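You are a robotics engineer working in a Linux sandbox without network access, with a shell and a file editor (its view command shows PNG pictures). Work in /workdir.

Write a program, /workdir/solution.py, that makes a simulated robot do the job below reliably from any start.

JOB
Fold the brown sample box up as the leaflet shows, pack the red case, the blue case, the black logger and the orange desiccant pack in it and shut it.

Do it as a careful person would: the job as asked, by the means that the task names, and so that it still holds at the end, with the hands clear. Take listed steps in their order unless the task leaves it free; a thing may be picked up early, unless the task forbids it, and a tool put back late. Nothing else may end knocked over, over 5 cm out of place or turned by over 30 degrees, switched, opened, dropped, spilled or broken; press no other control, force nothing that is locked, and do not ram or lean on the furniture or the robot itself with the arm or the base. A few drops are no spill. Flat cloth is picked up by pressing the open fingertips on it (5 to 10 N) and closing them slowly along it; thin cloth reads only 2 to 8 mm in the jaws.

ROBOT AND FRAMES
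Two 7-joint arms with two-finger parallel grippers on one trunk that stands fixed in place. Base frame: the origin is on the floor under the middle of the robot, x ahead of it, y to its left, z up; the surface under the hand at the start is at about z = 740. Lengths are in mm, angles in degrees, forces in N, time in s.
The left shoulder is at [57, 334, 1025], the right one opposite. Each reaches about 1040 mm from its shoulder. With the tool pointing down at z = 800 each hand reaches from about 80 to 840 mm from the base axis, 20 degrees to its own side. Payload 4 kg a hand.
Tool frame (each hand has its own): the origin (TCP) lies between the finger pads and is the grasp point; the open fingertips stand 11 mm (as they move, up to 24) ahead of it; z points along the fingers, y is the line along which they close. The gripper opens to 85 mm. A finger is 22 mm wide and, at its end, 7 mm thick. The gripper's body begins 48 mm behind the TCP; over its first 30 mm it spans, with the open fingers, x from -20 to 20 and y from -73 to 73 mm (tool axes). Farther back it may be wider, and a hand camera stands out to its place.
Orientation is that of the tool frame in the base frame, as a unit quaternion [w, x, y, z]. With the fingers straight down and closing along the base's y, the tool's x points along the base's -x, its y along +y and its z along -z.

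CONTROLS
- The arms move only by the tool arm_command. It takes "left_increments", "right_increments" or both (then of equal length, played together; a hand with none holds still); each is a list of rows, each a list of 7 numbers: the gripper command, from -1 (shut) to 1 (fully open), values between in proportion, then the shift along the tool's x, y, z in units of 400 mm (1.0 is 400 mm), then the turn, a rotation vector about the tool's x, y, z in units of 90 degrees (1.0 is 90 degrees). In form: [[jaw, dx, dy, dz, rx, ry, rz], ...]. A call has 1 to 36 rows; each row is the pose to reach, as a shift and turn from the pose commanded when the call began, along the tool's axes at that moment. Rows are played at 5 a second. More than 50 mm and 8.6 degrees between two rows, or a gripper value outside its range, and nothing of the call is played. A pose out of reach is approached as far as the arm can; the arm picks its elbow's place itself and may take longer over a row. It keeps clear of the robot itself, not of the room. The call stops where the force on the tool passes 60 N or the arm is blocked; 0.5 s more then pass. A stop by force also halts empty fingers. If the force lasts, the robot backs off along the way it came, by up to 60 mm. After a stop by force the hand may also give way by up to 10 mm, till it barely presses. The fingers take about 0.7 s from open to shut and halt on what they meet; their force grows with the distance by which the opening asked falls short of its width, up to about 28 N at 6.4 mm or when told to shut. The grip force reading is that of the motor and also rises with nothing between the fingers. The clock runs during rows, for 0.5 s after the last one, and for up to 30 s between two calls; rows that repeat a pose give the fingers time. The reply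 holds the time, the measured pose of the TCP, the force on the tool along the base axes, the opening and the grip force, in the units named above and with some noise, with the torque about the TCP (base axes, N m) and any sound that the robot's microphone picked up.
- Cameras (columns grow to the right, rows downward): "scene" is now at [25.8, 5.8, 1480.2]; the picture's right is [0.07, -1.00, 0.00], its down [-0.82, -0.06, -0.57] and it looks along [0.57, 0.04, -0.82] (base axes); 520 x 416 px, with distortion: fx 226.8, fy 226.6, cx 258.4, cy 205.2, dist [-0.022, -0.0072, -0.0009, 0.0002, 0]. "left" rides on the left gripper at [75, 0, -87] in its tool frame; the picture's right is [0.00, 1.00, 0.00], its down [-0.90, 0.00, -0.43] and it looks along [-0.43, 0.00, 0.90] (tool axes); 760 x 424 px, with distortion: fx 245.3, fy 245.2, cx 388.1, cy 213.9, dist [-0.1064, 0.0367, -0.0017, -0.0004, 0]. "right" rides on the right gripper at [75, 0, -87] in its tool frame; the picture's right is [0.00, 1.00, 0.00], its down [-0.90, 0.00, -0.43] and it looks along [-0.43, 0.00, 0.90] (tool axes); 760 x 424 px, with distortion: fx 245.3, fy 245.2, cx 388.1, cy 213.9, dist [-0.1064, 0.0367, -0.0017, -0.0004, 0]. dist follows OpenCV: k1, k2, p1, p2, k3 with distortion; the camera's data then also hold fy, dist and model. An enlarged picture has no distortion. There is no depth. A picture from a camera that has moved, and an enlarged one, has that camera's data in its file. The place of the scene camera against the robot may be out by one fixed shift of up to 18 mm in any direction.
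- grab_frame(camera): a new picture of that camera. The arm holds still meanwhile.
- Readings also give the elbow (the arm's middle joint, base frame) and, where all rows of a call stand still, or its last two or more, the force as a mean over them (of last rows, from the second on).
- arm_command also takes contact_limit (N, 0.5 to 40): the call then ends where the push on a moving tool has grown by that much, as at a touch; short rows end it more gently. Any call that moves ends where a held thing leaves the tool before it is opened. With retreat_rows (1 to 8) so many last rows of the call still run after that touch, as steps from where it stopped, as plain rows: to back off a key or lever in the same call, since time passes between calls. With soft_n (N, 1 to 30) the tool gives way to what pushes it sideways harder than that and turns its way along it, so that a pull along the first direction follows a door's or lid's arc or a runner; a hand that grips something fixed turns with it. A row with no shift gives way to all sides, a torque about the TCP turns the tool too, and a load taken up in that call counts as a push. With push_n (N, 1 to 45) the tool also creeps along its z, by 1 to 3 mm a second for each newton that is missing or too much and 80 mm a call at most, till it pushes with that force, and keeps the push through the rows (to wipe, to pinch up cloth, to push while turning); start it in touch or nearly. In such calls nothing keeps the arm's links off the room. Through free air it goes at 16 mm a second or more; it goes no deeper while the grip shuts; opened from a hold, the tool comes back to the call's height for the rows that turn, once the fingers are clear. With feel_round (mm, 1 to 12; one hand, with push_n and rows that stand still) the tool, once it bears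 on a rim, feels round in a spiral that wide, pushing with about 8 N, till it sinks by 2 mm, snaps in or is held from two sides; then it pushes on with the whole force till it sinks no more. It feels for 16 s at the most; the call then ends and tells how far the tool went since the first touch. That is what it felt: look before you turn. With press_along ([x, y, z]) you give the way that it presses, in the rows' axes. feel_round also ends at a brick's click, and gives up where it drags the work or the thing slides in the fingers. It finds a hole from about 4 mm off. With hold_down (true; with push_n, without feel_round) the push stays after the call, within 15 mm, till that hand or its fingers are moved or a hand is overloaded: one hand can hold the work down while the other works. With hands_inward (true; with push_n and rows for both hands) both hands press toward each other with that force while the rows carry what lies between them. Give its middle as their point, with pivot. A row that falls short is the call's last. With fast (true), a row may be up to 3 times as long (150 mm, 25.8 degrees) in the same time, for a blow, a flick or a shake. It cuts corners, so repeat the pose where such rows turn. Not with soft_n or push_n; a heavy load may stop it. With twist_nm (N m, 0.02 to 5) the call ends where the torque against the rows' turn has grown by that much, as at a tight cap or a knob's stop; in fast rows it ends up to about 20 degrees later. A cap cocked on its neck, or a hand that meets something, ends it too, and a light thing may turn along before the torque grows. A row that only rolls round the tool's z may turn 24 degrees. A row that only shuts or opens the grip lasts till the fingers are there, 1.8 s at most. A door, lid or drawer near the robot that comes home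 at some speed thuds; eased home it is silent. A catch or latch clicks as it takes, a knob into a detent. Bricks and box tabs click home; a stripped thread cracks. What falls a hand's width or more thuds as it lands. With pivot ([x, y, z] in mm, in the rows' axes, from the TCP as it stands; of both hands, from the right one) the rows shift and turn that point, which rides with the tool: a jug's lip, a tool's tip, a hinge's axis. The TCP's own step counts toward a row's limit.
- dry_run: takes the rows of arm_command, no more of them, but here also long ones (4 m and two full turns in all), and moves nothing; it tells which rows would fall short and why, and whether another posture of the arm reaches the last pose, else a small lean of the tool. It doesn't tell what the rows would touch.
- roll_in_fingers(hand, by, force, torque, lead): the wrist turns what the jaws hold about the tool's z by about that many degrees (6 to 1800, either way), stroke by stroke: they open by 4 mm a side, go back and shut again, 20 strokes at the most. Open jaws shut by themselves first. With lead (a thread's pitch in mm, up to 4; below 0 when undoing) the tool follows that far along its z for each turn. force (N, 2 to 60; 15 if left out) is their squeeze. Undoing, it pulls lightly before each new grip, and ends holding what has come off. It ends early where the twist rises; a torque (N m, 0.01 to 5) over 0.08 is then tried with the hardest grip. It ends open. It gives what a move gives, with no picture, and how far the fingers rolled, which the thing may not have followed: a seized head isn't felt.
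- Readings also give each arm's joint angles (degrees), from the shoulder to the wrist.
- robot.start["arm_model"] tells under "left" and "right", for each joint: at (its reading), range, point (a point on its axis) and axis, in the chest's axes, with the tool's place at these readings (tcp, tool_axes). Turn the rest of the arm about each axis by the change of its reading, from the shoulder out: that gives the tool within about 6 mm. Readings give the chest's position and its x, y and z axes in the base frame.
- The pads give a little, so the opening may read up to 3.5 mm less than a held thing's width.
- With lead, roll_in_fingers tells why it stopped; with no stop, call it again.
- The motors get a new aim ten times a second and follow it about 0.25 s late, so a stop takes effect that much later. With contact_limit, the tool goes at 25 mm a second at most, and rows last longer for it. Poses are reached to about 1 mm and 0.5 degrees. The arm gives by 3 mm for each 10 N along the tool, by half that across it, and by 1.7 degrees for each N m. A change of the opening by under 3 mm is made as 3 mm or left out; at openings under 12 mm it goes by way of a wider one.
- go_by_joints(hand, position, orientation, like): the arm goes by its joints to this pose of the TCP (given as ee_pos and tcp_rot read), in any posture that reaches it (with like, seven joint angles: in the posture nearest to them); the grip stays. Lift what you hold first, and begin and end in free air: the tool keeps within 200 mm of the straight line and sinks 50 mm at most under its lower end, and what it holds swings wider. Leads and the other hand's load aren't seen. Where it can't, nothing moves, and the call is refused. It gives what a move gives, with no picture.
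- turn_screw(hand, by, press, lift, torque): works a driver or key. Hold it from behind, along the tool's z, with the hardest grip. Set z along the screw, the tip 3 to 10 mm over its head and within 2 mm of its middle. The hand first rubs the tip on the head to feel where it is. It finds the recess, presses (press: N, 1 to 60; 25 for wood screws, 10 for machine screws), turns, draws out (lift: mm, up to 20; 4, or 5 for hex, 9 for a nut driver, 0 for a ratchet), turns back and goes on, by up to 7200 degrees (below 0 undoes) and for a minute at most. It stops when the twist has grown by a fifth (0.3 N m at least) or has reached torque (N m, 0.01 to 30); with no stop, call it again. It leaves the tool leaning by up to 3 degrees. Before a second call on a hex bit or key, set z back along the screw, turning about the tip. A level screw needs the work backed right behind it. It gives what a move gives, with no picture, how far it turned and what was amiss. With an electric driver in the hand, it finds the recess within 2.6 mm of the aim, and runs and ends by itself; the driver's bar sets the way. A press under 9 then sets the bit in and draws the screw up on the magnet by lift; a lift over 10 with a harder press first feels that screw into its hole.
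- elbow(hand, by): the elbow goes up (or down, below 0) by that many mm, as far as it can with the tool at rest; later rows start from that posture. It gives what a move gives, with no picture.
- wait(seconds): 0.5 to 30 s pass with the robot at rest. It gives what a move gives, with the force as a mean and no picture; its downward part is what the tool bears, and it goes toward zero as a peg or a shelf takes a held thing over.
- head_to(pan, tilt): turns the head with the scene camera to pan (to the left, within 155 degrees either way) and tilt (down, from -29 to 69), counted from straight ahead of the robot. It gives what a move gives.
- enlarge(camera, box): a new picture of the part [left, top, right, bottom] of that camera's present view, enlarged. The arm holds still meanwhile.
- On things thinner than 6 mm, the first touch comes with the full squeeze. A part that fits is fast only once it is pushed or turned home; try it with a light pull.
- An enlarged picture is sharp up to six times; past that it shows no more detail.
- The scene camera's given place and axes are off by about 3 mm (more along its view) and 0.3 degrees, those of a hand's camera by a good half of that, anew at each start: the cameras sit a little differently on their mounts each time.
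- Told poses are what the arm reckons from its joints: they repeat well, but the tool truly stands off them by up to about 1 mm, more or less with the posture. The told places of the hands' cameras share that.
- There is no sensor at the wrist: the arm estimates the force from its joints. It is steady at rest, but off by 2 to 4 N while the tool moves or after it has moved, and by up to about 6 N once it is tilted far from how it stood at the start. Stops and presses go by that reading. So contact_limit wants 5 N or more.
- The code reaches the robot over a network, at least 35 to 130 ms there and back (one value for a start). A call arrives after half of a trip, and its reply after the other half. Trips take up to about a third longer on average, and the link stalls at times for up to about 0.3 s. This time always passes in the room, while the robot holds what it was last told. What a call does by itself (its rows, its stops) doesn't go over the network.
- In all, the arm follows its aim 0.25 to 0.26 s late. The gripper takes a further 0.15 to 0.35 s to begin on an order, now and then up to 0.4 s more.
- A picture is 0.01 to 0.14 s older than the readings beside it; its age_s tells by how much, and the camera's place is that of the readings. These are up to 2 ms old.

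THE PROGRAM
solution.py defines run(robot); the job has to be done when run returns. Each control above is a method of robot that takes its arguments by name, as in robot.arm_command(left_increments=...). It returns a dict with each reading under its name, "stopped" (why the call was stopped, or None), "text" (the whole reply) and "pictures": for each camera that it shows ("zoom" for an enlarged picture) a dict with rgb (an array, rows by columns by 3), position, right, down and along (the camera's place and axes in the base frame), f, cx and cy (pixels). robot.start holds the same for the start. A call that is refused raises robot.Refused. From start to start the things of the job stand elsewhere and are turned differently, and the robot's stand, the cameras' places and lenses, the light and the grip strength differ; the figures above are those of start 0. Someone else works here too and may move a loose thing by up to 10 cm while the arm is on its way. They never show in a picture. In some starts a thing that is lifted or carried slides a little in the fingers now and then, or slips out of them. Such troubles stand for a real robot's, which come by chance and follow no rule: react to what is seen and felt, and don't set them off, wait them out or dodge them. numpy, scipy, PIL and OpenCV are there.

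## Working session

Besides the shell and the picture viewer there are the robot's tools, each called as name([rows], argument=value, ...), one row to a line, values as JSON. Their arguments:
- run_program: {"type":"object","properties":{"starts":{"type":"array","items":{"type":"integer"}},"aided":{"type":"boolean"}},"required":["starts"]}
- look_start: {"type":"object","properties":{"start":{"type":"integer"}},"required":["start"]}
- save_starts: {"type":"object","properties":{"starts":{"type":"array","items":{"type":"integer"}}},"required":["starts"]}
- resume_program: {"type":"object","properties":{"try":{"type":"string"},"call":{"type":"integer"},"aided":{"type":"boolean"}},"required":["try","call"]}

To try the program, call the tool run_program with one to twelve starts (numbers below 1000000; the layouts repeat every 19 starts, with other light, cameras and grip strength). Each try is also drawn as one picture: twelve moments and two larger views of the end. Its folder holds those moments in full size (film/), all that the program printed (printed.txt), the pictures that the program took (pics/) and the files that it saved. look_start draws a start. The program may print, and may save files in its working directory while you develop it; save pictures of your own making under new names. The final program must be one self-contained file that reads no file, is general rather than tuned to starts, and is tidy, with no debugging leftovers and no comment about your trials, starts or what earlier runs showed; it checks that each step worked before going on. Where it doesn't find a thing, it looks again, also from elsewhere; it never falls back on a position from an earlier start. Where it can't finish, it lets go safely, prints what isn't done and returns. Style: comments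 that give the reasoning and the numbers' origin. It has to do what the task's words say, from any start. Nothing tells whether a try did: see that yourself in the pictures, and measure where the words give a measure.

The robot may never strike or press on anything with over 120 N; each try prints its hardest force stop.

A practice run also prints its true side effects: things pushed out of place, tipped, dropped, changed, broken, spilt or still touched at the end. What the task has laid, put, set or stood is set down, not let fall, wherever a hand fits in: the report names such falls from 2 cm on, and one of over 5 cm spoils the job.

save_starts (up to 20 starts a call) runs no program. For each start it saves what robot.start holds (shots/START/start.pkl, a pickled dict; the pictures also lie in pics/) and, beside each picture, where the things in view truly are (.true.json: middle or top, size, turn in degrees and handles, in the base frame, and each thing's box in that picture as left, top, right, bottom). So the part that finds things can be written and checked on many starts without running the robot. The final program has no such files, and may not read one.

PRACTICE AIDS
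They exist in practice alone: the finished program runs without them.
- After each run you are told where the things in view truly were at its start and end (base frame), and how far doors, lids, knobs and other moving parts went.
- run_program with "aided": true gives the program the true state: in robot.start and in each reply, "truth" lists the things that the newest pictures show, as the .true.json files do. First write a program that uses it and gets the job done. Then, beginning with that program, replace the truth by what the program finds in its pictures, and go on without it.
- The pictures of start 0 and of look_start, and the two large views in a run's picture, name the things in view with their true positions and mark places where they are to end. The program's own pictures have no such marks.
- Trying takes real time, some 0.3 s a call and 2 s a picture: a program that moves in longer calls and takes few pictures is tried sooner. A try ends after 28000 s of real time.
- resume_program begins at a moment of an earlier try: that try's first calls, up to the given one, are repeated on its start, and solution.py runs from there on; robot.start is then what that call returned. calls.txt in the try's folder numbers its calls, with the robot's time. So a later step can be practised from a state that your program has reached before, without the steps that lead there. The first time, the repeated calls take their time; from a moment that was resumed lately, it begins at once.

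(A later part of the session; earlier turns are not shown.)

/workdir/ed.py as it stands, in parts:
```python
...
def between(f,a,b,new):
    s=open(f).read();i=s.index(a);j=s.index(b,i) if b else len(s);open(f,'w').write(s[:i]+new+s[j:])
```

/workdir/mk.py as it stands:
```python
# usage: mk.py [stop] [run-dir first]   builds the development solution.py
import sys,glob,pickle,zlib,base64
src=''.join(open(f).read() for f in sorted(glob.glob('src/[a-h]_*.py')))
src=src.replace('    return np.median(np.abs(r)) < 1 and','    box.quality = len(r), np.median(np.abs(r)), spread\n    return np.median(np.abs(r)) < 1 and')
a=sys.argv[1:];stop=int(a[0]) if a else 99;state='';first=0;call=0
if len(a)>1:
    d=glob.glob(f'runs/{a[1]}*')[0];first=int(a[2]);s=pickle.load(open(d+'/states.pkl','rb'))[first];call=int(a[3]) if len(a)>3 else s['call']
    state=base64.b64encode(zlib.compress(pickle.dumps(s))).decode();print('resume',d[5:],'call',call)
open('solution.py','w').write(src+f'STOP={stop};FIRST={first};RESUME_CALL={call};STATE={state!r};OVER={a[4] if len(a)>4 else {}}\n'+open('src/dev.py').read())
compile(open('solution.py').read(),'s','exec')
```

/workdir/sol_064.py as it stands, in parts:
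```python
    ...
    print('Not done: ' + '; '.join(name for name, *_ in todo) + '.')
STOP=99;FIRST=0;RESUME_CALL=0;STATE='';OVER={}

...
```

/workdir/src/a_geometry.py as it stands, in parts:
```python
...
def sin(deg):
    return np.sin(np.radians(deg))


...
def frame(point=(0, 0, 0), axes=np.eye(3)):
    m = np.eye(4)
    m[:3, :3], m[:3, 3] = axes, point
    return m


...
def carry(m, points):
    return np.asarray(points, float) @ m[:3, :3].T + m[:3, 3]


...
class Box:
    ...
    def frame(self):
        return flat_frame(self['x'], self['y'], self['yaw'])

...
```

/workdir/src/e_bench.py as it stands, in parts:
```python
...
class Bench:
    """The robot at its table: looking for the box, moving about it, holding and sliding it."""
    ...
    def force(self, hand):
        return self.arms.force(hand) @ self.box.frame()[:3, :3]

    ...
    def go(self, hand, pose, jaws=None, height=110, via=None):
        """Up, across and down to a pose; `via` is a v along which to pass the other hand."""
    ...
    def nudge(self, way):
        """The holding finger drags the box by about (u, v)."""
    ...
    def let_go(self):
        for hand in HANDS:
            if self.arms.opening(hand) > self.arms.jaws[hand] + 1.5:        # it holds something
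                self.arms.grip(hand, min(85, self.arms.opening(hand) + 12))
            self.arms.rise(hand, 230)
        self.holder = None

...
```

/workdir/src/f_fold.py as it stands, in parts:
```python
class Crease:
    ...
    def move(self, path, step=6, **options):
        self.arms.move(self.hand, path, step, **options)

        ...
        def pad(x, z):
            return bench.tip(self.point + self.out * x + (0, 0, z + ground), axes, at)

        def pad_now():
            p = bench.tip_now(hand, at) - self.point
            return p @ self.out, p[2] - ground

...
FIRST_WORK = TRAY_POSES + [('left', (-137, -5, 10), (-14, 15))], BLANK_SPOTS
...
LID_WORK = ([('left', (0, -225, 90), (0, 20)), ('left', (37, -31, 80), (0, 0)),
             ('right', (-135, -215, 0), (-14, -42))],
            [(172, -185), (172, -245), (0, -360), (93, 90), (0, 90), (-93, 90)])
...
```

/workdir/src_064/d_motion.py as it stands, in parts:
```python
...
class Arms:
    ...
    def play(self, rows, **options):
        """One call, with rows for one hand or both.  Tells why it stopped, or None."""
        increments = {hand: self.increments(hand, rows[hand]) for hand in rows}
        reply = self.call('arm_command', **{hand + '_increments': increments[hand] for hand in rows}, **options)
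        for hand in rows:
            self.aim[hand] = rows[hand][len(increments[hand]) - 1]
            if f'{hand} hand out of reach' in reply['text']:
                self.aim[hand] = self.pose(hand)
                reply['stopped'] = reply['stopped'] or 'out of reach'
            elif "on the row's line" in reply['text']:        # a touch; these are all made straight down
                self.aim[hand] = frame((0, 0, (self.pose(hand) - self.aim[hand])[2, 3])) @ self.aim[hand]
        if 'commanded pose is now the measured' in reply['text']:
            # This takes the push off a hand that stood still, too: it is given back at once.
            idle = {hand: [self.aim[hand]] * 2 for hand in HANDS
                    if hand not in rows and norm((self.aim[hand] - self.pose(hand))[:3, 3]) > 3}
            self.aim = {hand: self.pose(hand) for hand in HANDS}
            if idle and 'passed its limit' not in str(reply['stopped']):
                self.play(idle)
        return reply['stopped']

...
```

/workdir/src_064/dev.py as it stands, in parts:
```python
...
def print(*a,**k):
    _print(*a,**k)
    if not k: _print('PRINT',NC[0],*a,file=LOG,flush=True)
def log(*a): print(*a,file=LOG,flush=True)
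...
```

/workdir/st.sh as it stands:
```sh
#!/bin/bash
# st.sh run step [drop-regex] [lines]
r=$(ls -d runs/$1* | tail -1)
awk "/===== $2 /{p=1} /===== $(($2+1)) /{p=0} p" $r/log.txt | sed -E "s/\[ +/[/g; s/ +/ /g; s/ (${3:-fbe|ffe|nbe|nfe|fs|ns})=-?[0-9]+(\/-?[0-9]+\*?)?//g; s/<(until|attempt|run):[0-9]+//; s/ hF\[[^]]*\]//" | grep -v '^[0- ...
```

```bash
cd /workdir && cat runs/071_start954/printed.txt; paste <(sed -n 40,100p runs/071_start954/calls.txt) <(sed -n 40,100p runs/072_start954/calls.txt) | column -t; ./st.sh 072_start954 2 'fbe|ffe' 1,40 170
```

```text
folding the near side: the left hand was stopped: stopped in row 8 (right hand): the force on the tool passed its limit at 60 N (the readings are from after the stop); the commanded pose is now the measured one
The box is folded, packed and shut.
===== 2 fold the near side up call 35 t 73.7
36 go:804<hold:841 R[0.5 -9.4 71. ] e[0.7 0.4 0.9] F[-2.2 -0.8 -0.2] w0/0 | 
39 LOOK hold:842<fold:1129 0.2s at [435.6 -159.5 1.7] ERR[-0.4 -0.5 -0.3] n185 r0.28
40 press:816<hold:844 R[0.5 -9.3 15.3] e[0.6 0.6 0.2] F[-1.1 -1.5 -0.3] w0/0 | 
41 press:820<hold:844 R[0. -9.4 6.2] e[0.1 0.4 10.1] F[-6.3 -1.6 24.7] w0/0 | 
43 LOOK hold:846<fold:1129 0.2s at [435.8 -159.4 1.7] ERR[-0.2 -0.4 -0.3] n183 r0.32
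44 brace:857<fold:1130 R[-0.1 -9.5 6.2] e[4. 0.5 10.7] F[-1.2 0.3 23.1] w0/0 | 
45 brace:857<fold:1130 R[-0.2 -9.5 6.2] e[5.8 -0.3 11.7] F[1.2 0.1 24.7] w0/0 | 
46 brace:857<fold:1130 R[-0.2 -9.5 6.1] e[6.9 -0.8 12.2] F[1.4 -1.7 27.1] w0/0 | 
47 go:804<crack:1018 L[-135.2 -4.5 16. ] e[-0. -0.2 -0.4] F[-0.7 2.6 -1.5] w26/0 | 
48 crack:1020<fold:1132 L[-134.5 -4.5 3. ] e[-0.3 -0.2 -0.3] F[2. 0.4 0.4] w26/0 | 
49 crack:1024<fold:1132 L[-125.6 -4.5 3.3] e[-1.3 -0.2 -0.7] F[-2.9 2.4 -0.9] w26/0 | 
50 crack:1024<fold:1132 L[-124.8 -4.3 3.6] e[-6.1 -0. -0.9] F[-8.3 2.5 -1. ] w28/0 | 
51 crack:1024<fold:1132 L[-123.7 -4.5 3.2] e[-10.6 -0.3 -1.7] F[-15. 3.2 0.8] w30/0 | 
52 crack:1034<fold:1132 L[-108.7 -3.8 37.1] e[-11.8 0.4 2.5] F[-16.9 6.2 7.6] w30/0 | ns=44
54 crack:1039<fold:1132 L[-140.8 -4.8 48. ] e[0.4 -0.5 0.3] F[-0.9 1.7 -1. ] w26/0 | ns=28
57 LOOK measure:1120<fold:1133 0.5s at [437.6 -159.4 1.6] ERR[-0.4 -1.4 0.6] n149 r0.27 ns=28/28
58 lift:1049<fold:1135 L[-160.5 -5.4 47.4] e[0.3 -0.2 0.1] F[0.6 1.4 -1.5] w0/0 | ns=28
59 lift:1050<fold:1135 L[-96.9 -5.1 39.3] e[-2.4 0.1 -1. ] F[-5. 1.2 -2.2] w0/0 | ns=97
60 overfold:1063<fold:1136 L[-66.6 44.3 28.3] e[-3.5 -0.4 4.2] F[-6.8 2.7 6.9] w0/0 | nbe=-8 nfe=-8 ns=140
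61 overfold:1065<fold:1136 L[-63.7 44.3 24.7] e[0.7 -0.4 10.6] F[-4.2 5.4 18. ] w0/0 | nbe=-27 nfe=-27 ns=147
63 overfold:1067<fold:1136 L[-128.2 44.4 67.4] e[0.1 -0.3 0.1] F[0.1 0.9 -1.7] w0/0 | nbe=-32 nfe=-32 ns=92
66 LOOK fold:1138 0.7s at [437.7 -159.2 1.5] ERR[0.7 -1.2 0.5] n195 r0.38 ns=94/92 nfe=-33/-32 nbe=-31/-32
66 DONE at [437.7 -159.2 1.5] ERR[0.7 -1.2 0.5] n195 r0.38 ns=94/92 nfe=-33/-32 nbe=-31/-32bash: column: command not found
```

```bash
cd /workdir && sed -n 30,85p runs/071_start954/calls.txt | tr '\n' ';' | sed 's/arm_command/A/g'; echo; sed -n 30,68p runs/072_start954/calls.txt | tr '\n' ';'| sed 's/arm_command/A/g'; ls runs/071_start954/pics | grep png | sed -n 8,34p | tr '\n' ' '; cat sh3.py
```

```text
30 70.8 s A;31 71.9 s A;32 72.0 s enlarge;33 72.0 s grab_frame;34 72.1 s grab_frame;35 74.8 s A;36 75.5 s A;37 75.6 s enlarge;38 75.6 s grab_frame;39 76.7 s A;40 78.0 s A;41 78.8 s A;42 78.8 s enlarge;43 78.8 s grab_frame;44 79.9 s A;45 80.6 s A;46 81.4 s A;47 82.1 s A;48 85.1 s A;49 85.8 s A;50 87.2 s A;51 88.9 s A;52 90.2 s A;53 91.7 s A;54 93.8 s A;55 95.3 s A;56 96.9 s A;57 99.0 s A;58 99.8 s A;59 102.5 s A;60 103.3 s A;61 103.3 s enlarge;62 103.4 s grab_frame;63 103.5 s grab_frame;64 106.1 s A;65 106.1 s enlarge;66 106.2 s grab_frame;67 107.2 s A;68 108.6 s A;69 109.3 s A;70 109.4 s enlarge;71 109.4 s grab_frame;72 110.5 s A;73 111.2 s A;74 114.6 s A;75 115.9 s A;76 117.7 s A;77 118.6 s A;78 123.9 s A;79 129.4 s wait;80 131.7 s A;81 132.7 s A;82 133.6 s A;83 134.6 s A;84 134.6 s enlarge;85 134.7 s grab_frame;
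30 71.3 s A;31 72.5 s A;32 73.7 s A;33 73.7 s enlarge;34 73.8 s grab_frame;35 73.9 s grab_frame;36 76.8 s A;37 77.6 s A;38 77.6 s enlarge;39 77.7 s grab_frame;40 78.8 s A;41 80.1 s A;42 80.2 s enlarge;43 80.2 s grab_frame;44 81.3 s A;45 82.1 s A;46 82.8 s A;47 85.7 s A;48 87.1 s A;49 88.8 s A;50 90.0 s A;51 91.6 s A;52 96.1 s A;53 101.7 s wait;54 104.0 s A;55 104.1 s enlarge;56 104.2 s grab_frame;57 104.2 s grab_frame;58 106.0 s A;59 110.8 s A;60 114.7 s A;61 116.1 s A;62 124.6 s wait;63 128.8 s A;64 128.8 s enlarge;65 128.9 s grab_frame;66 129.0 s grab_frame;67 130.8 s A;68 133.2 s A;023_left.png 024_right.png 028_zoom.png 029_left.png 030_right.png 040_zoom.png 041_left.png 042_right.png 046_zoom.png 047_right.png 051_zoom.png 052_right.png 075_zoom.png 076_left.png 077_right.png 079_zoom.png 080_right.png 085_zoom.png 086_right.png 102_zoom.png 103_left.png 104_right.png 120_zoom.png 121_left.png 122_right.png 131_zoom.png 132_left.png import sys,glob
from PIL import Image
d=glob.glob(f'runs/{sys.argv[1]}*')[0]+'/pics/'
fs=sorted(glob.glob(d+'*.png'))
sel=[fs[int(i)] for i in sys.argv[2:]];print([f.split('/')[-1] for f in sel])
n=len(sel);c=2 if n<=4 else 3;w=1500//c;h=int(w*.62)
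W=Image.new('RGB',(1500,h*((n+c-1)//c)))
for i,k in enumerate(sel):
    im=Image.open(k);im.thumbnail((w,h));W.paste(im,(i%c*w,i//c*h))
W.save('v/a.png')
```

```bash
cd /workdir && cat > solution.py <<'EOF'
def run(robot):
    print(robot.start['text'][:1500])
    for c in ('scene','left','right'): r=robot.grab_frame(camera=c)
    print([(t['name'][17:],t['centre'],t.get('now')) for t in r['truth']][:8])
EOF
```

```text
(no output)
```

resume_program(try="071_start954", call=54, aided=true)

```text
start 954: the program crashed; ended at 94 s after 3 calls; force stops 1, the hardest at 60 N; side effects: box is still touched; picture: runs/073_start954/film.png
truly, at the start (base frame, mm): brown sample box middle [470.0, -161.0, 741.0], turned -156.0 degrees; red case middle [733.0, 135.0, 755.0], turned 82.0 degrees; brown sample box inside top [470.0, -162.0, 743.0], turned -156.0 degrees; blue case middle [662.0, 148.0, 755.0], turned 75.0 degrees; black logger middle [592.0, 162.0, 754.0], turned 81.0 degrees; orange desiccant pack middle [521.0, 175.0, 755.0], turned 77.0 degrees; brown sample box left side middle [575.0, -114.0, 741.0], turned to 0.0 degrees (shut 90.0, open 0.0); brown sample box back wall middle [513.0, -257.0, 741.0], turned to -0.0 degrees (shut 90.0, open 0.0); brown sample box left back ear middle [618.0, -210.0, 741.0], turned to 0.0 degrees (shut 90.0, open 0.0); brown sample box front wall middle [427.0, -64.0, 741.0], turned to -0.0 degrees (shut 90.0, open 0.0); brown sample box left front ear middle [532.0, -15.0, 741.0], turned to -0.0 degrees (shut 90.0, open 0.0); brown sample box wall top middle [416.0, -39.0, 741.0], turned to -0.0 degrees (shut 90.0, open 0.0); brown sample box right side middle [364.0, -207.0, 741.0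], turned to 0.0 degrees (shut 90.0, open 0.0); brown sample box inner wall middle [405.0, -14.0, 741.0], turned to 0.0 degrees (shut 90.0, open 0.0); brown sample box right back ear middle [407.0, -304.0, 741.0], turned to 0.0 degrees (shut 90.0, open 0.0); brown sample box right front ear middle [321.0, -109.0, 741.0], turned to -0.0 degrees (shut 90.0, open 0.0)
truly, at the end (base frame, mm): brown sample box middle [445.0, -160.0, 741.0], turned -177.0 degrees; red case middle [733.0, 135.0, 755.0], turned 82.0 degrees; brown sample box inside top [445.0, -162.0, 743.0], turned -177.0 degrees; orange desiccant pack middle [521.0, 175.0, 755.0], turned 77.0 degrees; brown sample box right side middle [329.0, -166.0, 742.0], turned to 0.1 degrees (shut 90.0, open 0.0); brown sample box back wall middle [450.0, -266.0, 741.0], turned to 0.0 degrees (shut 90.0, open 0.0); brown sample box right front ear middle [323.0, -59.0, 742.0], turned to 0.0 degrees (shut 90.0, open 0.0); brown sample box right back ear middle [335.0, -271.0, 742.0], turned to 0.1 degrees (shut 90.0, open 0.0); brown sample box left side middle [560.0, -154.0, 742.0], turned to 0.1 degrees (shut 90.0, open 0.0); brown sample box front wall middle [439.0, -54.0, 742.0], turned to 0.2 degrees (shut 90.0, open 0.0); brown sample box left back ear middle [565.0, -259.0, 742.0], turned to 0.2 degrees (shut 90.0, open 0.0); brown sample box left front ear middle [554.0, -46.0, 742.0], turned to 0.0 degrees (shut 90.0, open 0.0); brown sample box inner wall middle [436.0, 0.0, 742.0], turned to 0.1 degrees (shut 90.0, open 0.0); brown sample box lid middle [455.0, -366.0, 742.0], turned to -0.0 degrees (shut 90.0, open 0.0); brown sample box right lid wing middle [350.0, -375.0, 742.0], turned to 0.1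 degrees (shut 90.0, open 0.0); brown sample box left lid wing middle [561.0, -363.0, 742.0], turned to 0.1 degrees (shut 90.0, open 0.0)
truly, parts that move: brown sample box left side turns from 90 (shut) to 0 (open) degrees: 0 at the start, 0 to 0.1 on the way, 0.1 at the end; brown sample box back wall turns from 90 (shut) to 0 (open) degrees: -0 at the start, -0 to 0.1 on the way, 0 at the end; brown sample box left back ear turns from 90 (shut) to 0 (open) degrees: 0 at the start, 0 to 0.2 on the way, 0.2 at the end; brown sample box front wall turns from 90 (shut) to 0 (open) degrees: -0 at the start, -0 to 0.2 on the way, 0.2 at the end; brown sample box left front ear turns from 90 (shut) to 0 (open) degrees: -0 at the start, -0 to -0 on the way, 0 at the end; brown sample box wall top turns from 90 (shut) to 0 (open) degrees: -0 at the start, -0.1 to -0 on the way, -0.1 at the end; brown sample box right side turns from 90 (shut) to 0 (open) degrees: 0 at the start, 0 to 0.1 on the way, 0.1 at the end; brown sample box inner wall turns from 90 (shut) to 0 (open) degrees: 0 at the start, 0 to 0.1 on the way, 0.1 at the end
clock: 93.8
left_ee_pos: [313.0, -165.1, 771.6]
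left_tcp_rot: [0.171, 0.666, 0.726, -0.006]
left_wrist_force: [0.6, 1.0, -0.9]
left_torque: [0.09, 0.09, -0.13]
left_opening: 25.9
left_grip_force: 0.1
left_joint angles: [77.8, 44.3, 16.4, 104.6, -15.3, 14.3, -148.5]
left_elbow: [128.1, 42.9, 1324.8]
right_ee_pos: [441.4, -179.2, 768.9]
right_tcp_rot: [-0.129, 0.717, -0.675, -0.116]
right_wrist_force: [-2.2, -1.7, 2.4]
right_torque: [-0.01, -0.08, -0.13]
right_opening: 0.0
right_grip_force: 16.9
right_joint angles: [-1.5, 39.8, -11.2, 118.9, -34.8, 22.5, -61.2]
right_elbow: [328.1, -341.9, 1349.0]
left joints allow a turn about the tool's z of: [360.0, -60.0]
chest position: [-0.1, -0.1, 1024.8]
chest axes: [[1.0, 0.0, 0.0001], [0.0, 1.0, 0.0], [-0.0001, 0.0, 1.0]]
head pan, tilt: [-8.1, 60.1]
stops so far: 1, the hardest at 60 N
stopped in row 8 (right hand): the force on the tool passed its limit at 60 N (the readings are from after the stop); the commanded pose is now the measured one
Traceback (most recent call last):
  File "solution.py", line 4, in run
    print([(t['name'][17:],t['centre'],t.get('now')) for t in r['truth']][:8])
                           ~^^^^^^^^^^
KeyError: 'centre'
```

```bash
cd /workdir && cat > solution.py <<'EOF'
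def run(robot):
    s=robot.start
    for h in ('left','right'): print(h,s[h+'_ee_pos'],s[h+'_wrist_force'],s[h+'_opening'],s[h+'_elbow'])
    for c in ('scene','left','right'): r=robot.grab_frame(camera=c)
    robot.enlarge(camera='scene',box=[160,100,360,260])
EOF
```

```text
(no output)
```

resume_program(try="071_start954", call=53)

```text
start 954: the program ran to its end; ended at 92 s after 4 calls; force stops 0; side effects: box is still touched; picture: runs/074_start954/film.png
truly, at the start (base frame, mm): brown sample box middle [470.0, -161.0, 741.0], turned -156.0 degrees; red case middle [733.0, 135.0, 755.0], turned 82.0 degrees; brown sample box inside top [470.0, -162.0, 743.0], turned -156.0 degrees; blue case middle [662.0, 148.0, 755.0], turned 75.0 degrees; black logger middle [592.0, 162.0, 754.0], turned 81.0 degrees; orange desiccant pack middle [521.0, 175.0, 755.0], turned 77.0 degrees; brown sample box left side middle [575.0, -114.0, 741.0], turned to 0.0 degrees (shut 90.0, open 0.0); brown sample box back wall middle [513.0, -257.0, 741.0], turned to -0.0 degrees (shut 90.0, open 0.0); brown sample box left back ear middle [618.0, -210.0, 741.0], turned to 0.0 degrees (shut 90.0, open 0.0); brown sample box front wall middle [427.0, -64.0, 741.0], turned to -0.0 degrees (shut 90.0, open 0.0); brown sample box left front ear middle [532.0, -15.0, 741.0], turned to -0.0 degrees (shut 90.0, open 0.0); brown sample box wall top middle [416.0, -39.0, 741.0], turned to -0.0 degrees (shut 90.0, open 0.0); brown sample box right side middle [364.0, -207.0, 741.0], turned to 0.0 degrees (shut 90.0, open 0.0); brown sample box inner wall middle [405.0, -14.0, 741.0], turned to 0.0 degrees (shut 90.0, open 0.0); brown sample box right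 back ear middle [407.0, -304.0, 741.0], turned to 0.0 degrees (shut 90.0, open 0.0); brown sample box right front ear middle [321.0, -109.0, 741.0], turned to -0.0 degrees (shut 90.0, open 0.0)
truly, at the end (base frame, mm): brown sample box middle [440.0, -159.0, 741.0], turned -177.0 degrees; red case middle [733.0, 135.0, 755.0], turned 82.0 degrees; brown sample box inside top [440.0, -161.0, 743.0], turned -177.0 degrees; orange desiccant pack middle [521.0, 175.0, 755.0], turned 77.0 degrees; brown sample box right side middle [325.0, -166.0, 741.0], turned to 0.1 degrees (shut 90.0, open 0.0); brown sample box back wall middle [446.0, -265.0, 741.0], turned to 0.1 degrees (shut 90.0, open 0.0); brown sample box right front ear middle [319.0, -59.0, 742.0], turned to 0.0 degrees (shut 90.0, open 0.0); brown sample box right back ear middle [331.0, -271.0, 742.0], turned to 0.1 degrees (shut 90.0, open 0.0); brown sample box left side middle [556.0, -153.0, 741.0], turned to 0.1 degrees (shut 90.0, open 0.0); brown sample box front wall middle [434.0, -54.0, 742.0], turned to 0.0 degrees (shut 90.0, open 0.0); brown sample box left back ear middle [561.0, -258.0, 742.0], turned to 0.1 degrees (shut 90.0, open 0.0); brown sample box left front ear middle [549.0, -45.0, 742.0], turned to 0.0 degrees (shut 90.0, open 0.0); brown sample box inner wall middle [431.0, 1.0, 742.0], turned to 0.1 degrees (shut 90.0, open 0.0); brown sample box lid middle [452.0, -365.0, 742.0], turned to -0.1 degrees (shut 90.0, open 0.0); brown sample box right lid wing middle [347.0, -374.0, 742.0], turned to 0.1 degrees (shut 90.0, open 0.0); brown sample box left lid wing middle [557.0, -362.0, 742.0], turned to 0.1 degrees (shut 90.0, open 0.0)
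truly, parts that move: brown sample box left side turns from 90 (shut) to 0 (open) degrees: 0 at the start, 0 to 0.1 on the way, 0.1 at the end; brown sample box back wall turns from 90 (shut) to 0 (open) degrees: -0 at the start, -0 to 0.1 on the way, 0.1 at the end; brown sample box left back ear turns from 90 (shut) to 0 (open) degrees: 0 at the start, 0 to 0.1 on the way, 0.1 at the end; brown sample box front wall turns from 90 (shut) to 0 (open) degrees: -0 at the start, -0 to -0 on the way, 0 at the end; brown sample box left front ear turns from 90 (shut) to 0 (open) degrees: -0 at the start, -0 to -0 on the way, 0 at the end; brown sample box wall top turns from 90 (shut) to 0 (open) degrees: -0 at the start, -0.1 to -0 on the way, -0.1 at the end; brown sample box right side turns from 90 (shut) to 0 (open) degrees: 0 at the start, 0 to 0.1 on the way, 0.1 at the end; brown sample box inner wall turns from 90 (shut) to 0 (open) degrees: 0 at the start, 0 to 0.1 on the way, 0.1 at the end
left [310.0, -165.1, 765.8] [-13.8, 2.8, -0.3] 29.0 [129.1, 38.9, 1320.8]
right [441.1, -178.9, 768.3] [2.0, -0.4, 25.0] 0.0 [329.1, -341.9, 1348.0]
```

```bash
cd /workdir && cp -r src src_071 && cat > /tmp/e3.py <<'EOF'
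import sys; sys.path.insert(0,'/workdir')
from ed import *
between('f_fold.py', "        # Only 1.3 mm of the pad overlap the edge, so the table's height is felt", "        squeeze = 3\n", """        # With the fingertip's lowest corner on the table, the pad stands so high that it overlaps
        # the edge by only 1.3 mm.  So the table is felt for, and the finger is kept down on it.
        ground = 1 + 10 * abs(sin(self.slant))
        bench.go(hand, pad(length + 8, 10), jaws, via=via)
        idle, sag = bench.force(hand) @ self.out, pad_now()[1] - 10
        self.move(pad(length + 7, -3.5 - sag), 4)
        if pad_now()[1] > -1.8:
            ground += pad_now()[1] - sag
        else:
            # It is beyond the table's edge, and must stay level with the top so as not to press on that.
            self.move(pad(length + 7, -sag), 4)
            ground += 1.5 - sag - pad_now()[1]
""")
between('f_fold.py', "        inset = carry(bench.box.frame(), self.point", "        return felt > 5\n", "")
between('e_bench.py', "    def nudge(self, way):", "    def let_go(self):", "")
EOF
python3 /tmp/e3.py; cd /workdir; cat >> src/dev.py <<'EOF'
if OVER.get('edge'):
    OVER={}
    _bp=Bench.best_place;_aw=Bench.awkwardness;RNG=np.random.default_rng(int(time.time()*1000)%100000);INS={id(FIRST_WORK):(140,RNG.uniform(-5,9)),id(LID_WORK):(126.5,RNG.uniform(-5,9))}
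    def aw(s,work,x,y,yaw=0):
        c=_aw(s,work,x,y,yaw)
        if id(work) in INS and s.table_edge>(190 if work is LID_WORK else 235): c=c+((x-s.table_edge-sum(INS[id(work)]))/2)**2
        return c
    Bench.awkwardness=aw;log('insets',INS.values())
EOF
python3 mk.py 16 072_start965 15
```

```text
resume 072_start965 call 331
```

resume_program(try="072_start965", call=331, aided=true)

```text
start 965: the program ran to its end; ended at 648 s after 24 calls; force stops 0; side effects: box lid is still touched; picture: runs/075_start965/film.png
truly, at the start (base frame, mm): brown sample box middle [358.0, -205.0, 741.0], turned 172.0 degrees; red case middle [588.0, 73.0, 755.0], turned 97.0 degrees; brown sample box inside top [358.0, -206.0, 743.0], turned 172.0 degrees; blue case middle [516.0, 68.0, 755.0], turned 90.0 degrees; black logger middle [445.0, 64.0, 754.0], turned 96.0 degrees; orange desiccant pack middle [373.0, 59.0, 755.0], turned 92.0 degrees; leaflet middle [656.0, -283.0, 873.0], turned -104.0 degrees; brown sample box left side middle [473.0, -220.0, 741.0], turned to 0.0 degrees (shut 90.0, open 0.0); brown sample box left back ear middle [458.0, -325.0, 741.0], turned to 0.0 degrees (shut 90.0, open 0.0); manifold y valve middle [532.0, 329.0, 785.0], turned 90.0 degrees; brown sample box left front ear middle [487.0, -114.0, 741.0], turned to -0.0 degrees (shut 90.0, open 0.0); brown sample box back wall middle [344.0, -309.0, 741.0], turned to -0.0 degrees (shut 90.0, open 0.0); goods board middle [480.0, 66.0, 743.0], turned 94.0 degrees; brown sample box front wall middle [373.0, -100.0, 741.0], turned to -0.0 degrees (shut 90.0, open 0.0); brown sample box left lid wing middle [434.0, -426.0, 741.0], turned to 0.0 degrees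 (shut 90.0, open 0.0); manifold y valve middle [532.0, 401.0, 785.0], turned 90.0 degrees
truly, at the end (base frame, mm): brown sample box middle [333.0, -194.0, 785.0], turned -179.0 degrees; brown sample box inside top [333.0, -197.0, 785.0], turned -179.0 degrees; black logger middle [445.0, 64.0, 754.0], turned 96.0 degrees; orange desiccant pack middle [373.0, 59.0, 755.0], turned 92.0 degrees; brown sample box lid middle [335.0, -388.0, 741.0], turned to 0.1 degrees (shut 90.0, open 0.0); brown sample box right lid wing middle [249.0, -392.0, 760.0], turned to 93.4 degrees (shut 90.0, open 0.0); brown sample box left lid wing middle [420.0, -391.0, 760.0], turned to 95.1 degrees (shut 90.0, open 0.0); brown sample box lid flap middle [336.0, -477.0, 757.0], turned to 51.1 degrees (shut 90.0, open 0.0); brown sample box back wall middle [334.0, -288.0, 741.0], turned to 31.9 degrees (shut 90.0, open 0.0); brown sample box right back ear middle [269.0, -276.0, 762.0], turned to 84.3 degrees (shut 90.0, open 0.0); brown sample box left back ear middle [399.0, -275.0, 762.0], turned to 84.8 degrees (shut 90.0, open 0.0); brown sample box right side middle [242.0, -208.0, 805.0], turned to 89.5 degrees (shut 90.0, open 0.0); brown sample box left side middle [425.0, -206.0, 805.0], turned to 89.6 degrees (shut 90.0, open 0.0); brown sample box wall top middle [333.0, -153.0, 867.0], turned to 92.7 degrees (shut 90.0, open 0.0); brown sample box inner wall middle [333.0, -144.0, 845.0], turned to 86.5 degrees (shut 90.0, open 0.0); brown sample box front wall middle [333.0, -138.0, 849.0], turned to 89.4 degrees (shut 90.0, open 0.0)
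truly, parts that move: brown sample box left side turns from 90 (shut) to 0 (open) degrees: 0 at the start, 0 to 150.8 on the way, 89.6 at the end; brown sample box left back ear turns from 90 (shut) to 0 (open) degrees: 0 at the start, -44.4 to 144.5 on the way, 84.8 at the end; brown sample box left front ear turns from 90 (shut) to 0 (open) degrees: -0 at the start, -44.5 to 146.6 on the way, 89.6 at the end; brown sample box back wall turns from 90 (shut) to 0 (open) degrees: -0 at the start, -1.1 to 80.6 on the way, 31.9 at the end; brown sample box front wall turns from 90 (shut) to 0 (open) degrees: -0 at the start, -0.2 to 90.6 on the way, 89.4 at the end; brown sample box left lid wing turns from 90 (shut) to 0 (open) degrees: 0 at the start, 0 to 160 on the way, 95.1 at the end; brown sample box lid flap turns from 90 (shut) to 0 (open) degrees: 0 at the start, -2.1 to 98.8 on the way, 51.1 at the end; brown sample box lid turns from 90 (shut) to 0 (open) degrees: 0 at the start, -0.3 to 12.2 on the way, 0.1 at the end
finished 355
```

```bash
cd /workdir && ./st.sh 075 15 'fbe|ffe|nbe|nfe|fs|ns|fw|wt|iw|bw|flap' 1,40 170
```

```text
===== 15 fold the lid's near wing call 331 t 600.4
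332 brace:857<fold:1306 L[0.6 -212.3 5.9] e[5.2 -8.2 28.6] F[1.9 0.2 26.8] w0/0 |
333 brace:857<fold:1306 L[0.7 -212.4 6. ] e[8.1 -9.1 28.6] F[4.3 -1.6 26.1] w0/0 |
334 go:798<crack:1008 R[124.1 -239.8 87.8] e[-0.6 -0.3 0. ] F[-0.2 0.5 0.1] w0/0 |
335 go:804<crack:1008 R[-118. -216.9 19.3] e[-0.2 0.3 -0.9] F[0.5 2.1 -1.1] w34/0 |
336 crack:1010<fold:1308 R[-116.3 -217.3 6.2] e[0.4 -0.1 -1.4] F[0.3 1. 0.3] w34/0 |
337 crack:1015<fold:1308 R[-116.4 -216.8 9.7] e[0.3 0.4 -1.4] F[-0.1 0.5 -0.3] w34/0 |
338 crack:1019<fold:1308 R[-107.1 -217. 10.8] e[-0.3 0.3 -0.5] F[-3.7 0.3 1.3] w34/0 |
339 crack:1019<fold:1308 R[-106.6 -216.8 10.8] e[-2.2 0.5 -0.9] F[-8.1 0.7 -1.1] w35/0 |
340 crack:1019<fold:1308 R[-106.2 -216.8 10.9] e[-3.2 0.5 -1.3] F[-11.1 0.8 -0.9] w36/0 |
341 crack:1019<fold:1308 R[-106. -216.8 11.1] e[-4.4 0.4 -1.1] F[-14. 0.6 -1. ] w36/0 |
342 crack:1029<fold:1308 R[-90.8 -216.8 41.1] e[-4.2 0.4 1.5] F[-13. 0.3 5.9] w36/0 | nw=51
344 crack:1034<fold:1308 R[-124.1 -217.5 53. ] e[-0.4 -0.2 -0.6] F[1.2 0.8 -1.5] w34/0 | nw=27
347 LOOK measure:1111<fold:1309 0.9s at [329.9 -182.7 0.4] ERR[-1.9 -0.1 -0.6] n190 r0.30 nw=25/27
348 lift:1040<fold:1311 R[-147.4 -214. 37. ] e[-0.2 0.6 -1. ] F[0.6 1.5 -0.2] w0/0 | nw=27
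349 lift:1041<fold:1311 R[-91.3 -213.5 29.7] e[-1. 1. -1.3] F[-4.8 2.6 -2.6] w0/0 | nw=98
350 overfold:1054<fold:1312 R[-67.3 -237.9 18. ] e[-1.5 1.5 1. ] F[-3.7 2.5 2.9] w0/0 | nw=156
352 overfold:1058<fold:1312 R[-124.5 -239.9 56.7] e[-0.3 -0.3 -1.2] F[0. 1. -1.5] w0/0 | nw=93
355 LOOK measure:1111<fold:1313 0.8s at [331.1 -182.7 0.8] ERR[-1.7 -1. -0.2] n242 r0.35 nw=92/93
355 DONE at [331.1 -182.7 0.8] ERR[-1.7 -1. -0.2] n242 r0.35 nw=92/93
PRINT 355 finished 355
```

```bash
cd /workdir && sed -i 's/ground += 1.5 - sag - pad_now()\[1\]/ground += 1.2 - sag - pad_now()[1]/' src/f_fold.py && python3 mk.py 16 && sed -i "s/;OVER={}$/;OVER={'edge':1}/" solution.py && grep -n 'OVER={' solution.py | cut -c1-100
```

```text
1663:STOP=16;FIRST=0;RESUME_CALL=0;STATE='';OVER={'edge':1}
1767:    OVER={}
```

run_program(starts=[232,233,236,237,243,244,238,246,251,262], aided=true)

```text
start 232: the program ran to its end; ended at 735 s after 397 calls; force stops 1, the hardest at 60 N; side effects: box lid is still touched; picture: runs/076_start232/film.png
truly, at the start (base frame, mm): brown sample box middle [470.0, -160.0, 741.0], turned -156.0 degrees; red case middle [733.0, 135.0, 755.0], turned 82.0 degrees; brown sample box inside top [470.0, -162.0, 743.0], turned -156.0 degrees; blue case middle [662.0, 148.0, 755.0], turned 75.0 degrees; black logger middle [592.0, 162.0, 754.0], turned 81.0 degrees; orange desiccant pack middle [521.0, 176.0, 755.0], turned 77.0 degrees; manifold y valve middle [632.0, 429.0, 785.0], turned 90.0 degrees; goods board middle [627.0, 155.0, 743.0], turned 79.0 degrees; manifold y valve middle [732.0, 429.0, 785.0], turned 90.0 degrees; manifold y valve middle [632.0, 501.0, 785.0], turned 90.0 degrees; valve board middle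 [685.0, 465.0, 751.0], turned -90.0 degrees; manifold y valve middle [732.0, 501.0, 785.0], turned 90.0 degrees; brown sample box right side middle [364.0, -207.0, 741.0], turned to 0.0 degrees (shut 90.0, open 0.0); brown sample box right back ear middle [407.0, -303.0, 741.0], turned to 0.0 degrees (shut 90.0, open 0.0); brown sample box back wall middle [513.0, -257.0, 741.0], turned to -0.0 degrees (shut 90.0, open 0.0); brown sample box right front ear middle [321.0, -109.0, 741.0], turned to -0.0 degrees (shut 90.0, open 0.0)
truly, at the end (base frame, mm): brown sample box middle [442.0, -138.0, 788.0], turned -179.0 degrees; brown sample box inside top [442.0, -140.0, 788.0], turned -179.0 degrees; black logger middle [592.0, 162.0, 754.0], turned 81.0 degrees; orange desiccant pack middle [521.0, 176.0, 755.0], turned 77.0 degrees; brown sample box lid middle [445.0, -332.0, 741.0], turned to 2.9 degrees (shut 90.0, open 0.0); brown sample box right lid wing middle [359.0, -336.0, 760.0], turned to 93.0 degrees (shut 90.0, open 0.0); brown sample box left lid wing middle [531.0, -333.0, 760.0], turned to 94.7 degrees (shut 90.0, open 0.0); brown sample box lid flap middle [447.0, -420.0, 757.0], turned to 51.8 degrees (shut 90.0, open 0.0); brown sample box back wall middle [443.0, -231.0, 743.0], turned to 29.5 degrees (shut 90.0, open 0.0); brown sample box right back ear middle [378.0, -221.0, 765.0], turned to 83.8 degrees (shut 90.0, open 0.0); brown sample box left back ear middle [508.0, -218.0, 765.0], turned to 84.4 degrees (shut 90.0, open 0.0); brown sample box right side middle [350.0, -153.0, 808.0], turned to 89.5 degrees (shut 90.0, open 0.0); brown sample box left side middle [533.0, -149.0, 808.0], turned to 89.5 degrees (shut 90.0, open 0.0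); brown sample box wall top middle [441.0, -97.0, 870.0], turned to 92.6 degrees (shut 90.0, open 0.0); brown sample box inner wall middle [441.0, -88.0, 848.0], turned to 86.5 degrees (shut 90.0, open 0.0); brown sample box front wall middle [440.0, -82.0, 852.0], turned to 89.4 degrees (shut 90.0, open 0.0)
truly, parts that move: brown sample box right side turns from 90 (shut) to 0 (open) degrees: 0 at the start, 0 to 154.8 on the way, 89.5 at the end; brown sample box right back ear turns from 90 (shut) to 0 (open) degrees: 0 at the start, -59.1 to 142.9 on the way, 83.8 at the end; brown sample box back wall turns from 90 (shut) to 0 (open) degrees: -0 at the start, -2 to 75.4 on the way, 29.5 at the end; brown sample box right front ear turns from 90 (shut) to 0 (open) degrees: -0 at the start, -59.1 to 144.6 on the way, 89.6 at the end; brown sample box front wall turns from 90 (shut) to 0 (open) degrees: -0 at the start, -0.2 to 90.6 on the way, 89.4 at the end; brown sample box wall top turns from 90 (shut) to 0 (open) degrees: -0 at the start, -0.3 to 95 on the way, 92.6 at the end; brown sample box left side turns from 90 (shut) to 0 (open) degrees: 0 at the start, 0 to 146.1 on the way, 89.5 at the end; brown sample box inner wall turns from 90 (shut) to 0 (open) degrees: 0 at the start, 0 to 125.7 on the way, 86.5 at the end
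folding the near wing: the right hand was stopped: stopped in row 16 (left hand): the force on the tool passed its limit at 60 N (the readings are from after the stop); the commanded pose is now the measured one
Could not fold the lid's near wing: folding the near wing did not work.
finished 397

start 233: the program ran to its end; ended at 716 s after 410 calls; force stops 0; side effects: box lid is still touched; picture: runs/076_start233/film.png
truly, at the start (base frame, mm): brown sample box middle [533.0, -80.0, 741.0], turned 157.0 degrees; red case middle [508.0, 195.0, 755.0], turned -79.0 degrees; brown sample box inside top [532.0, -81.0, 743.0], turned 157.0 degrees; blue case middle [579.0, 205.0, 755.0], turned -86.0 degrees; black logger middle [650.0, 215.0, 754.0], turned -80.0 degrees; orange desiccant pack middle [721.0, 226.0, 755.0], turned -84.0 degrees; brown sample box back wall middle [491.0, -177.0, 741.0], turned to -0.0 degrees (shut 90.0, open 0.0); brown sample box left back ear middle [598.0, -222.0, 741.0], turned to 0.0 degrees (shut 90.0, open 0.0); brown sample box left side middle [639.0, -125.0, 741.0], turned to 0.0 degrees (shut 90.0, open 0.0); brown sample box lid middle [452.0, -270.0, 741.0], turned to -0.0 degrees (shut 90.0, open 0.0); brown sample box right back ear middle [385.0, -131.0, 741.0], turned to 0.0 degrees (shut 90.0, open 0.0); brown sample box right side middle [426.0, -34.0, 741.0], turned to 0.0 degrees (shut 90.0, open 0.0); brown sample box left lid wing middle [547.0, -314.0, 741.0], turned to 0.0 degrees (shut 90.0, open 0.0); brown sample box front wall middle [574.0, 17.0, 741.0], turned to -0.0 degrees (shut 90.0, open 0.0); brown sample box right lid wing middle [353.0, -231.0, 741.0], turned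 to 0.0 degrees (shut 90.0, open 0.0); brown sample box left front ear middle [681.0, -26.0, 741.0], turned to -0.0 degrees (shut 90.0, open 0.0)
truly, at the end (base frame, mm): brown sample box middle [474.0, -107.0, 785.0], turned -180.0 degrees; red case middle [508.0, 195.0, 755.0], turned -79.0 degrees; brown sample box inside top [474.0, -110.0, 785.0], turned -180.0 degrees; blue case middle [579.0, 205.0, 755.0], turned -86.0 degrees; black logger middle [650.0, 215.0, 754.0], turned -80.0 degrees; brown sample box lid middle [475.0, -301.0, 741.0], turned to 1.0 degrees (shut 90.0, open 0.0); brown sample box right lid wing middle [389.0, -305.0, 760.0], turned to 94.1 degrees (shut 90.0, open 0.0); brown sample box left lid wing middle [560.0, -304.0, 760.0], turned to 95.5 degrees (shut 90.0, open 0.0); brown sample box lid flap middle [476.0, -388.0, 758.0], turned to 57.6 degrees (shut 90.0, open 0.0); brown sample box back wall middle [474.0, -201.0, 742.0], turned to 30.6 degrees (shut 90.0, open 0.0); brown sample box right back ear middle [409.0, -189.0, 763.0], turned to 84.1 degrees (shut 90.0, open 0.0); brown sample box left back ear middle [539.0, -188.0, 763.0], turned to 85.2 degrees (shut 90.0, open 0.0); brown sample box right side middle [382.0, -121.0, 806.0], turned to 89.5 degrees (shut 90.0, open 0.0); brown sample box left side middle [566.0, -119.0, 806.0], turned to 89.5 degrees (shut 90.0, open 0.0); brown sample box wall top middle [473.0, -66.0, 867.0], turned to 92.9 degrees (shut 90.0, open 0.0); brown sample box inner wall middle [473.0, -56.0, 845.0], turned to 86.2 degrees (shut 90.0, open 0.0)
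truly, parts that move: brown sample box back wall turns from 90 (shut) to 0 (open) degrees: -0 at the start, -2.2 to 77.6 on the way, 30.6 at the end; brown sample box left back ear turns from 90 (shut) to 0 (open) degrees: 0 at the start, -25.3 to 144.9 on the way, 85.2 at the end; brown sample box left side turns from 90 (shut) to 0 (open) degrees: 0 at the start, 0 to 145.3 on the way, 89.5 at the end; brown sample box lid turns from 90 (shut) to 0 (open) degrees: -0 at the start, -0.2 to 16.4 on the way, 1 at the end; brown sample box right back ear turns from 90 (shut) to 0 (open) degrees: 0 at the start, -64.6 to 140.8 on the way, 84.1 at the end; brown sample box right side turns from 90 (shut) to 0 (open) degrees: 0 at the start, 0 to 156.5 on the way, 89.5 at the end; brown sample box left lid wing turns from 90 (shut) to 0 (open) degrees: 0 at the start, 0 to 160.7 on the way, 95.5 at the end; brown sample box front wall turns from 90 (shut) to 0 (open) degrees: -0 at the start, -0.2 to 90.6 on the way, 89.4 at the end
finished 410

start 236: the program ran to its end; ended at 650 s after 361 calls; force stops 0; side effects: box lid is still touched; picture: runs/076_start236/film.png
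truly, at the start (base frame, mm): brown sample box middle [491.0, -186.0, 741.0], turned -177.0 degrees; red case middle [558.0, 140.0, 755.0], turned -67.0 degrees; brown sample box inside top [491.0, -188.0, 743.0], turned -177.0 degrees; blue case middle [626.0, 164.0, 755.0], turned -74.0 degrees; black logger middle [693.0, 189.0, 754.0], turned -68.0 degrees; orange desiccant pack middle [761.0, 213.0, 755.0], turned -72.0 degrees; goods board middle [660.0, 176.0, 743.0], turned -70.0 degrees; manifold y valve middle [632.0, 429.0, 785.0], turned 90.0 degrees; brown sample box right side middle [375.0, -193.0, 741.0], turned to 0.0 degrees (shut 90.0, open 0.0); brown sample box inner wall middle [482.0, -26.0, 741.0], turned to -0.0 degrees (shut 90.0, open 0.0); brown sample box right front ear middle [369.0, -85.0, 741.0], turned to -0.0 degrees (shut 90.0, open 0.0); brown sample box front wall middle [485.0, -81.0, 741.0], turned to -0.0 degrees (shut 90.0, open 0.0); brown sample box wall top middle [483.0, -53.0, 741.0], turned to -0.0 degrees (shut 90.0, open 0.0); brown sample box right back ear middle [381.0, -298.0, 741.0], turned to 0.0 degrees (shut 90.0, open 0.0); brown sample box back wall middle [496.0, -292.0, 741.0], turned to -0.0 degrees (shut 90.0, open 0.0); brown sample box left side middle [606.0, -180.0, 741.0], turned to 0.0 degrees (shut 90.0, open 0.0)
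truly, at the end (base frame, mm): brown sample box middle [429.0, -142.0, 785.0], turned -179.0 degrees; red case middle [558.0, 140.0, 755.0], turned -67.0 degrees; brown sample box inside top [429.0, -144.0, 785.0], turned -179.0 degrees; blue case middle [626.0, 164.0, 755.0], turned -74.0 degrees; brown sample box lid middle [431.0, -336.0, 741.0], turned to 0.1 degrees (shut 90.0, open 0.0); brown sample box right lid wing middle [346.0, -340.0, 760.0], turned to 94.9 degrees (shut 90.0, open 0.0); brown sample box left lid wing middle [516.0, -338.0, 760.0], turned to 94.9 degrees (shut 90.0, open 0.0); brown sample box lid flap middle [432.0, -424.0, 757.0], turned to 53.4 degrees (shut 90.0, open 0.0); brown sample box back wall middle [430.0, -235.0, 741.0], turned to 31.9 degrees (shut 90.0, open 0.0); brown sample box right back ear middle [365.0, -224.0, 762.0], turned to 84.5 degrees (shut 90.0, open 0.0); brown sample box left back ear middle [495.0, -222.0, 763.0], turned to 85.0 degrees (shut 90.0, open 0.0); brown sample box left side middle [521.0, -154.0, 805.0], turned to 89.6 degrees (shut 90.0, open 0.0); brown sample box right side middle [338.0, -156.0, 805.0], turned to 89.6 degrees (shut 90.0, open 0.0); brown sample box wall top middle [429.0, -101.0, 867.0], turned to 92.9 degrees (shut 90.0, open 0.0); brown sample box inner wall middle [429.0, -91.0, 845.0], turned to 86.3 degrees (shut 90.0, open 0.0); brown sample box front wall middle [429.0, -85.0, 849.0], turned to 89.4 degrees (shut 90.0, open 0.0)
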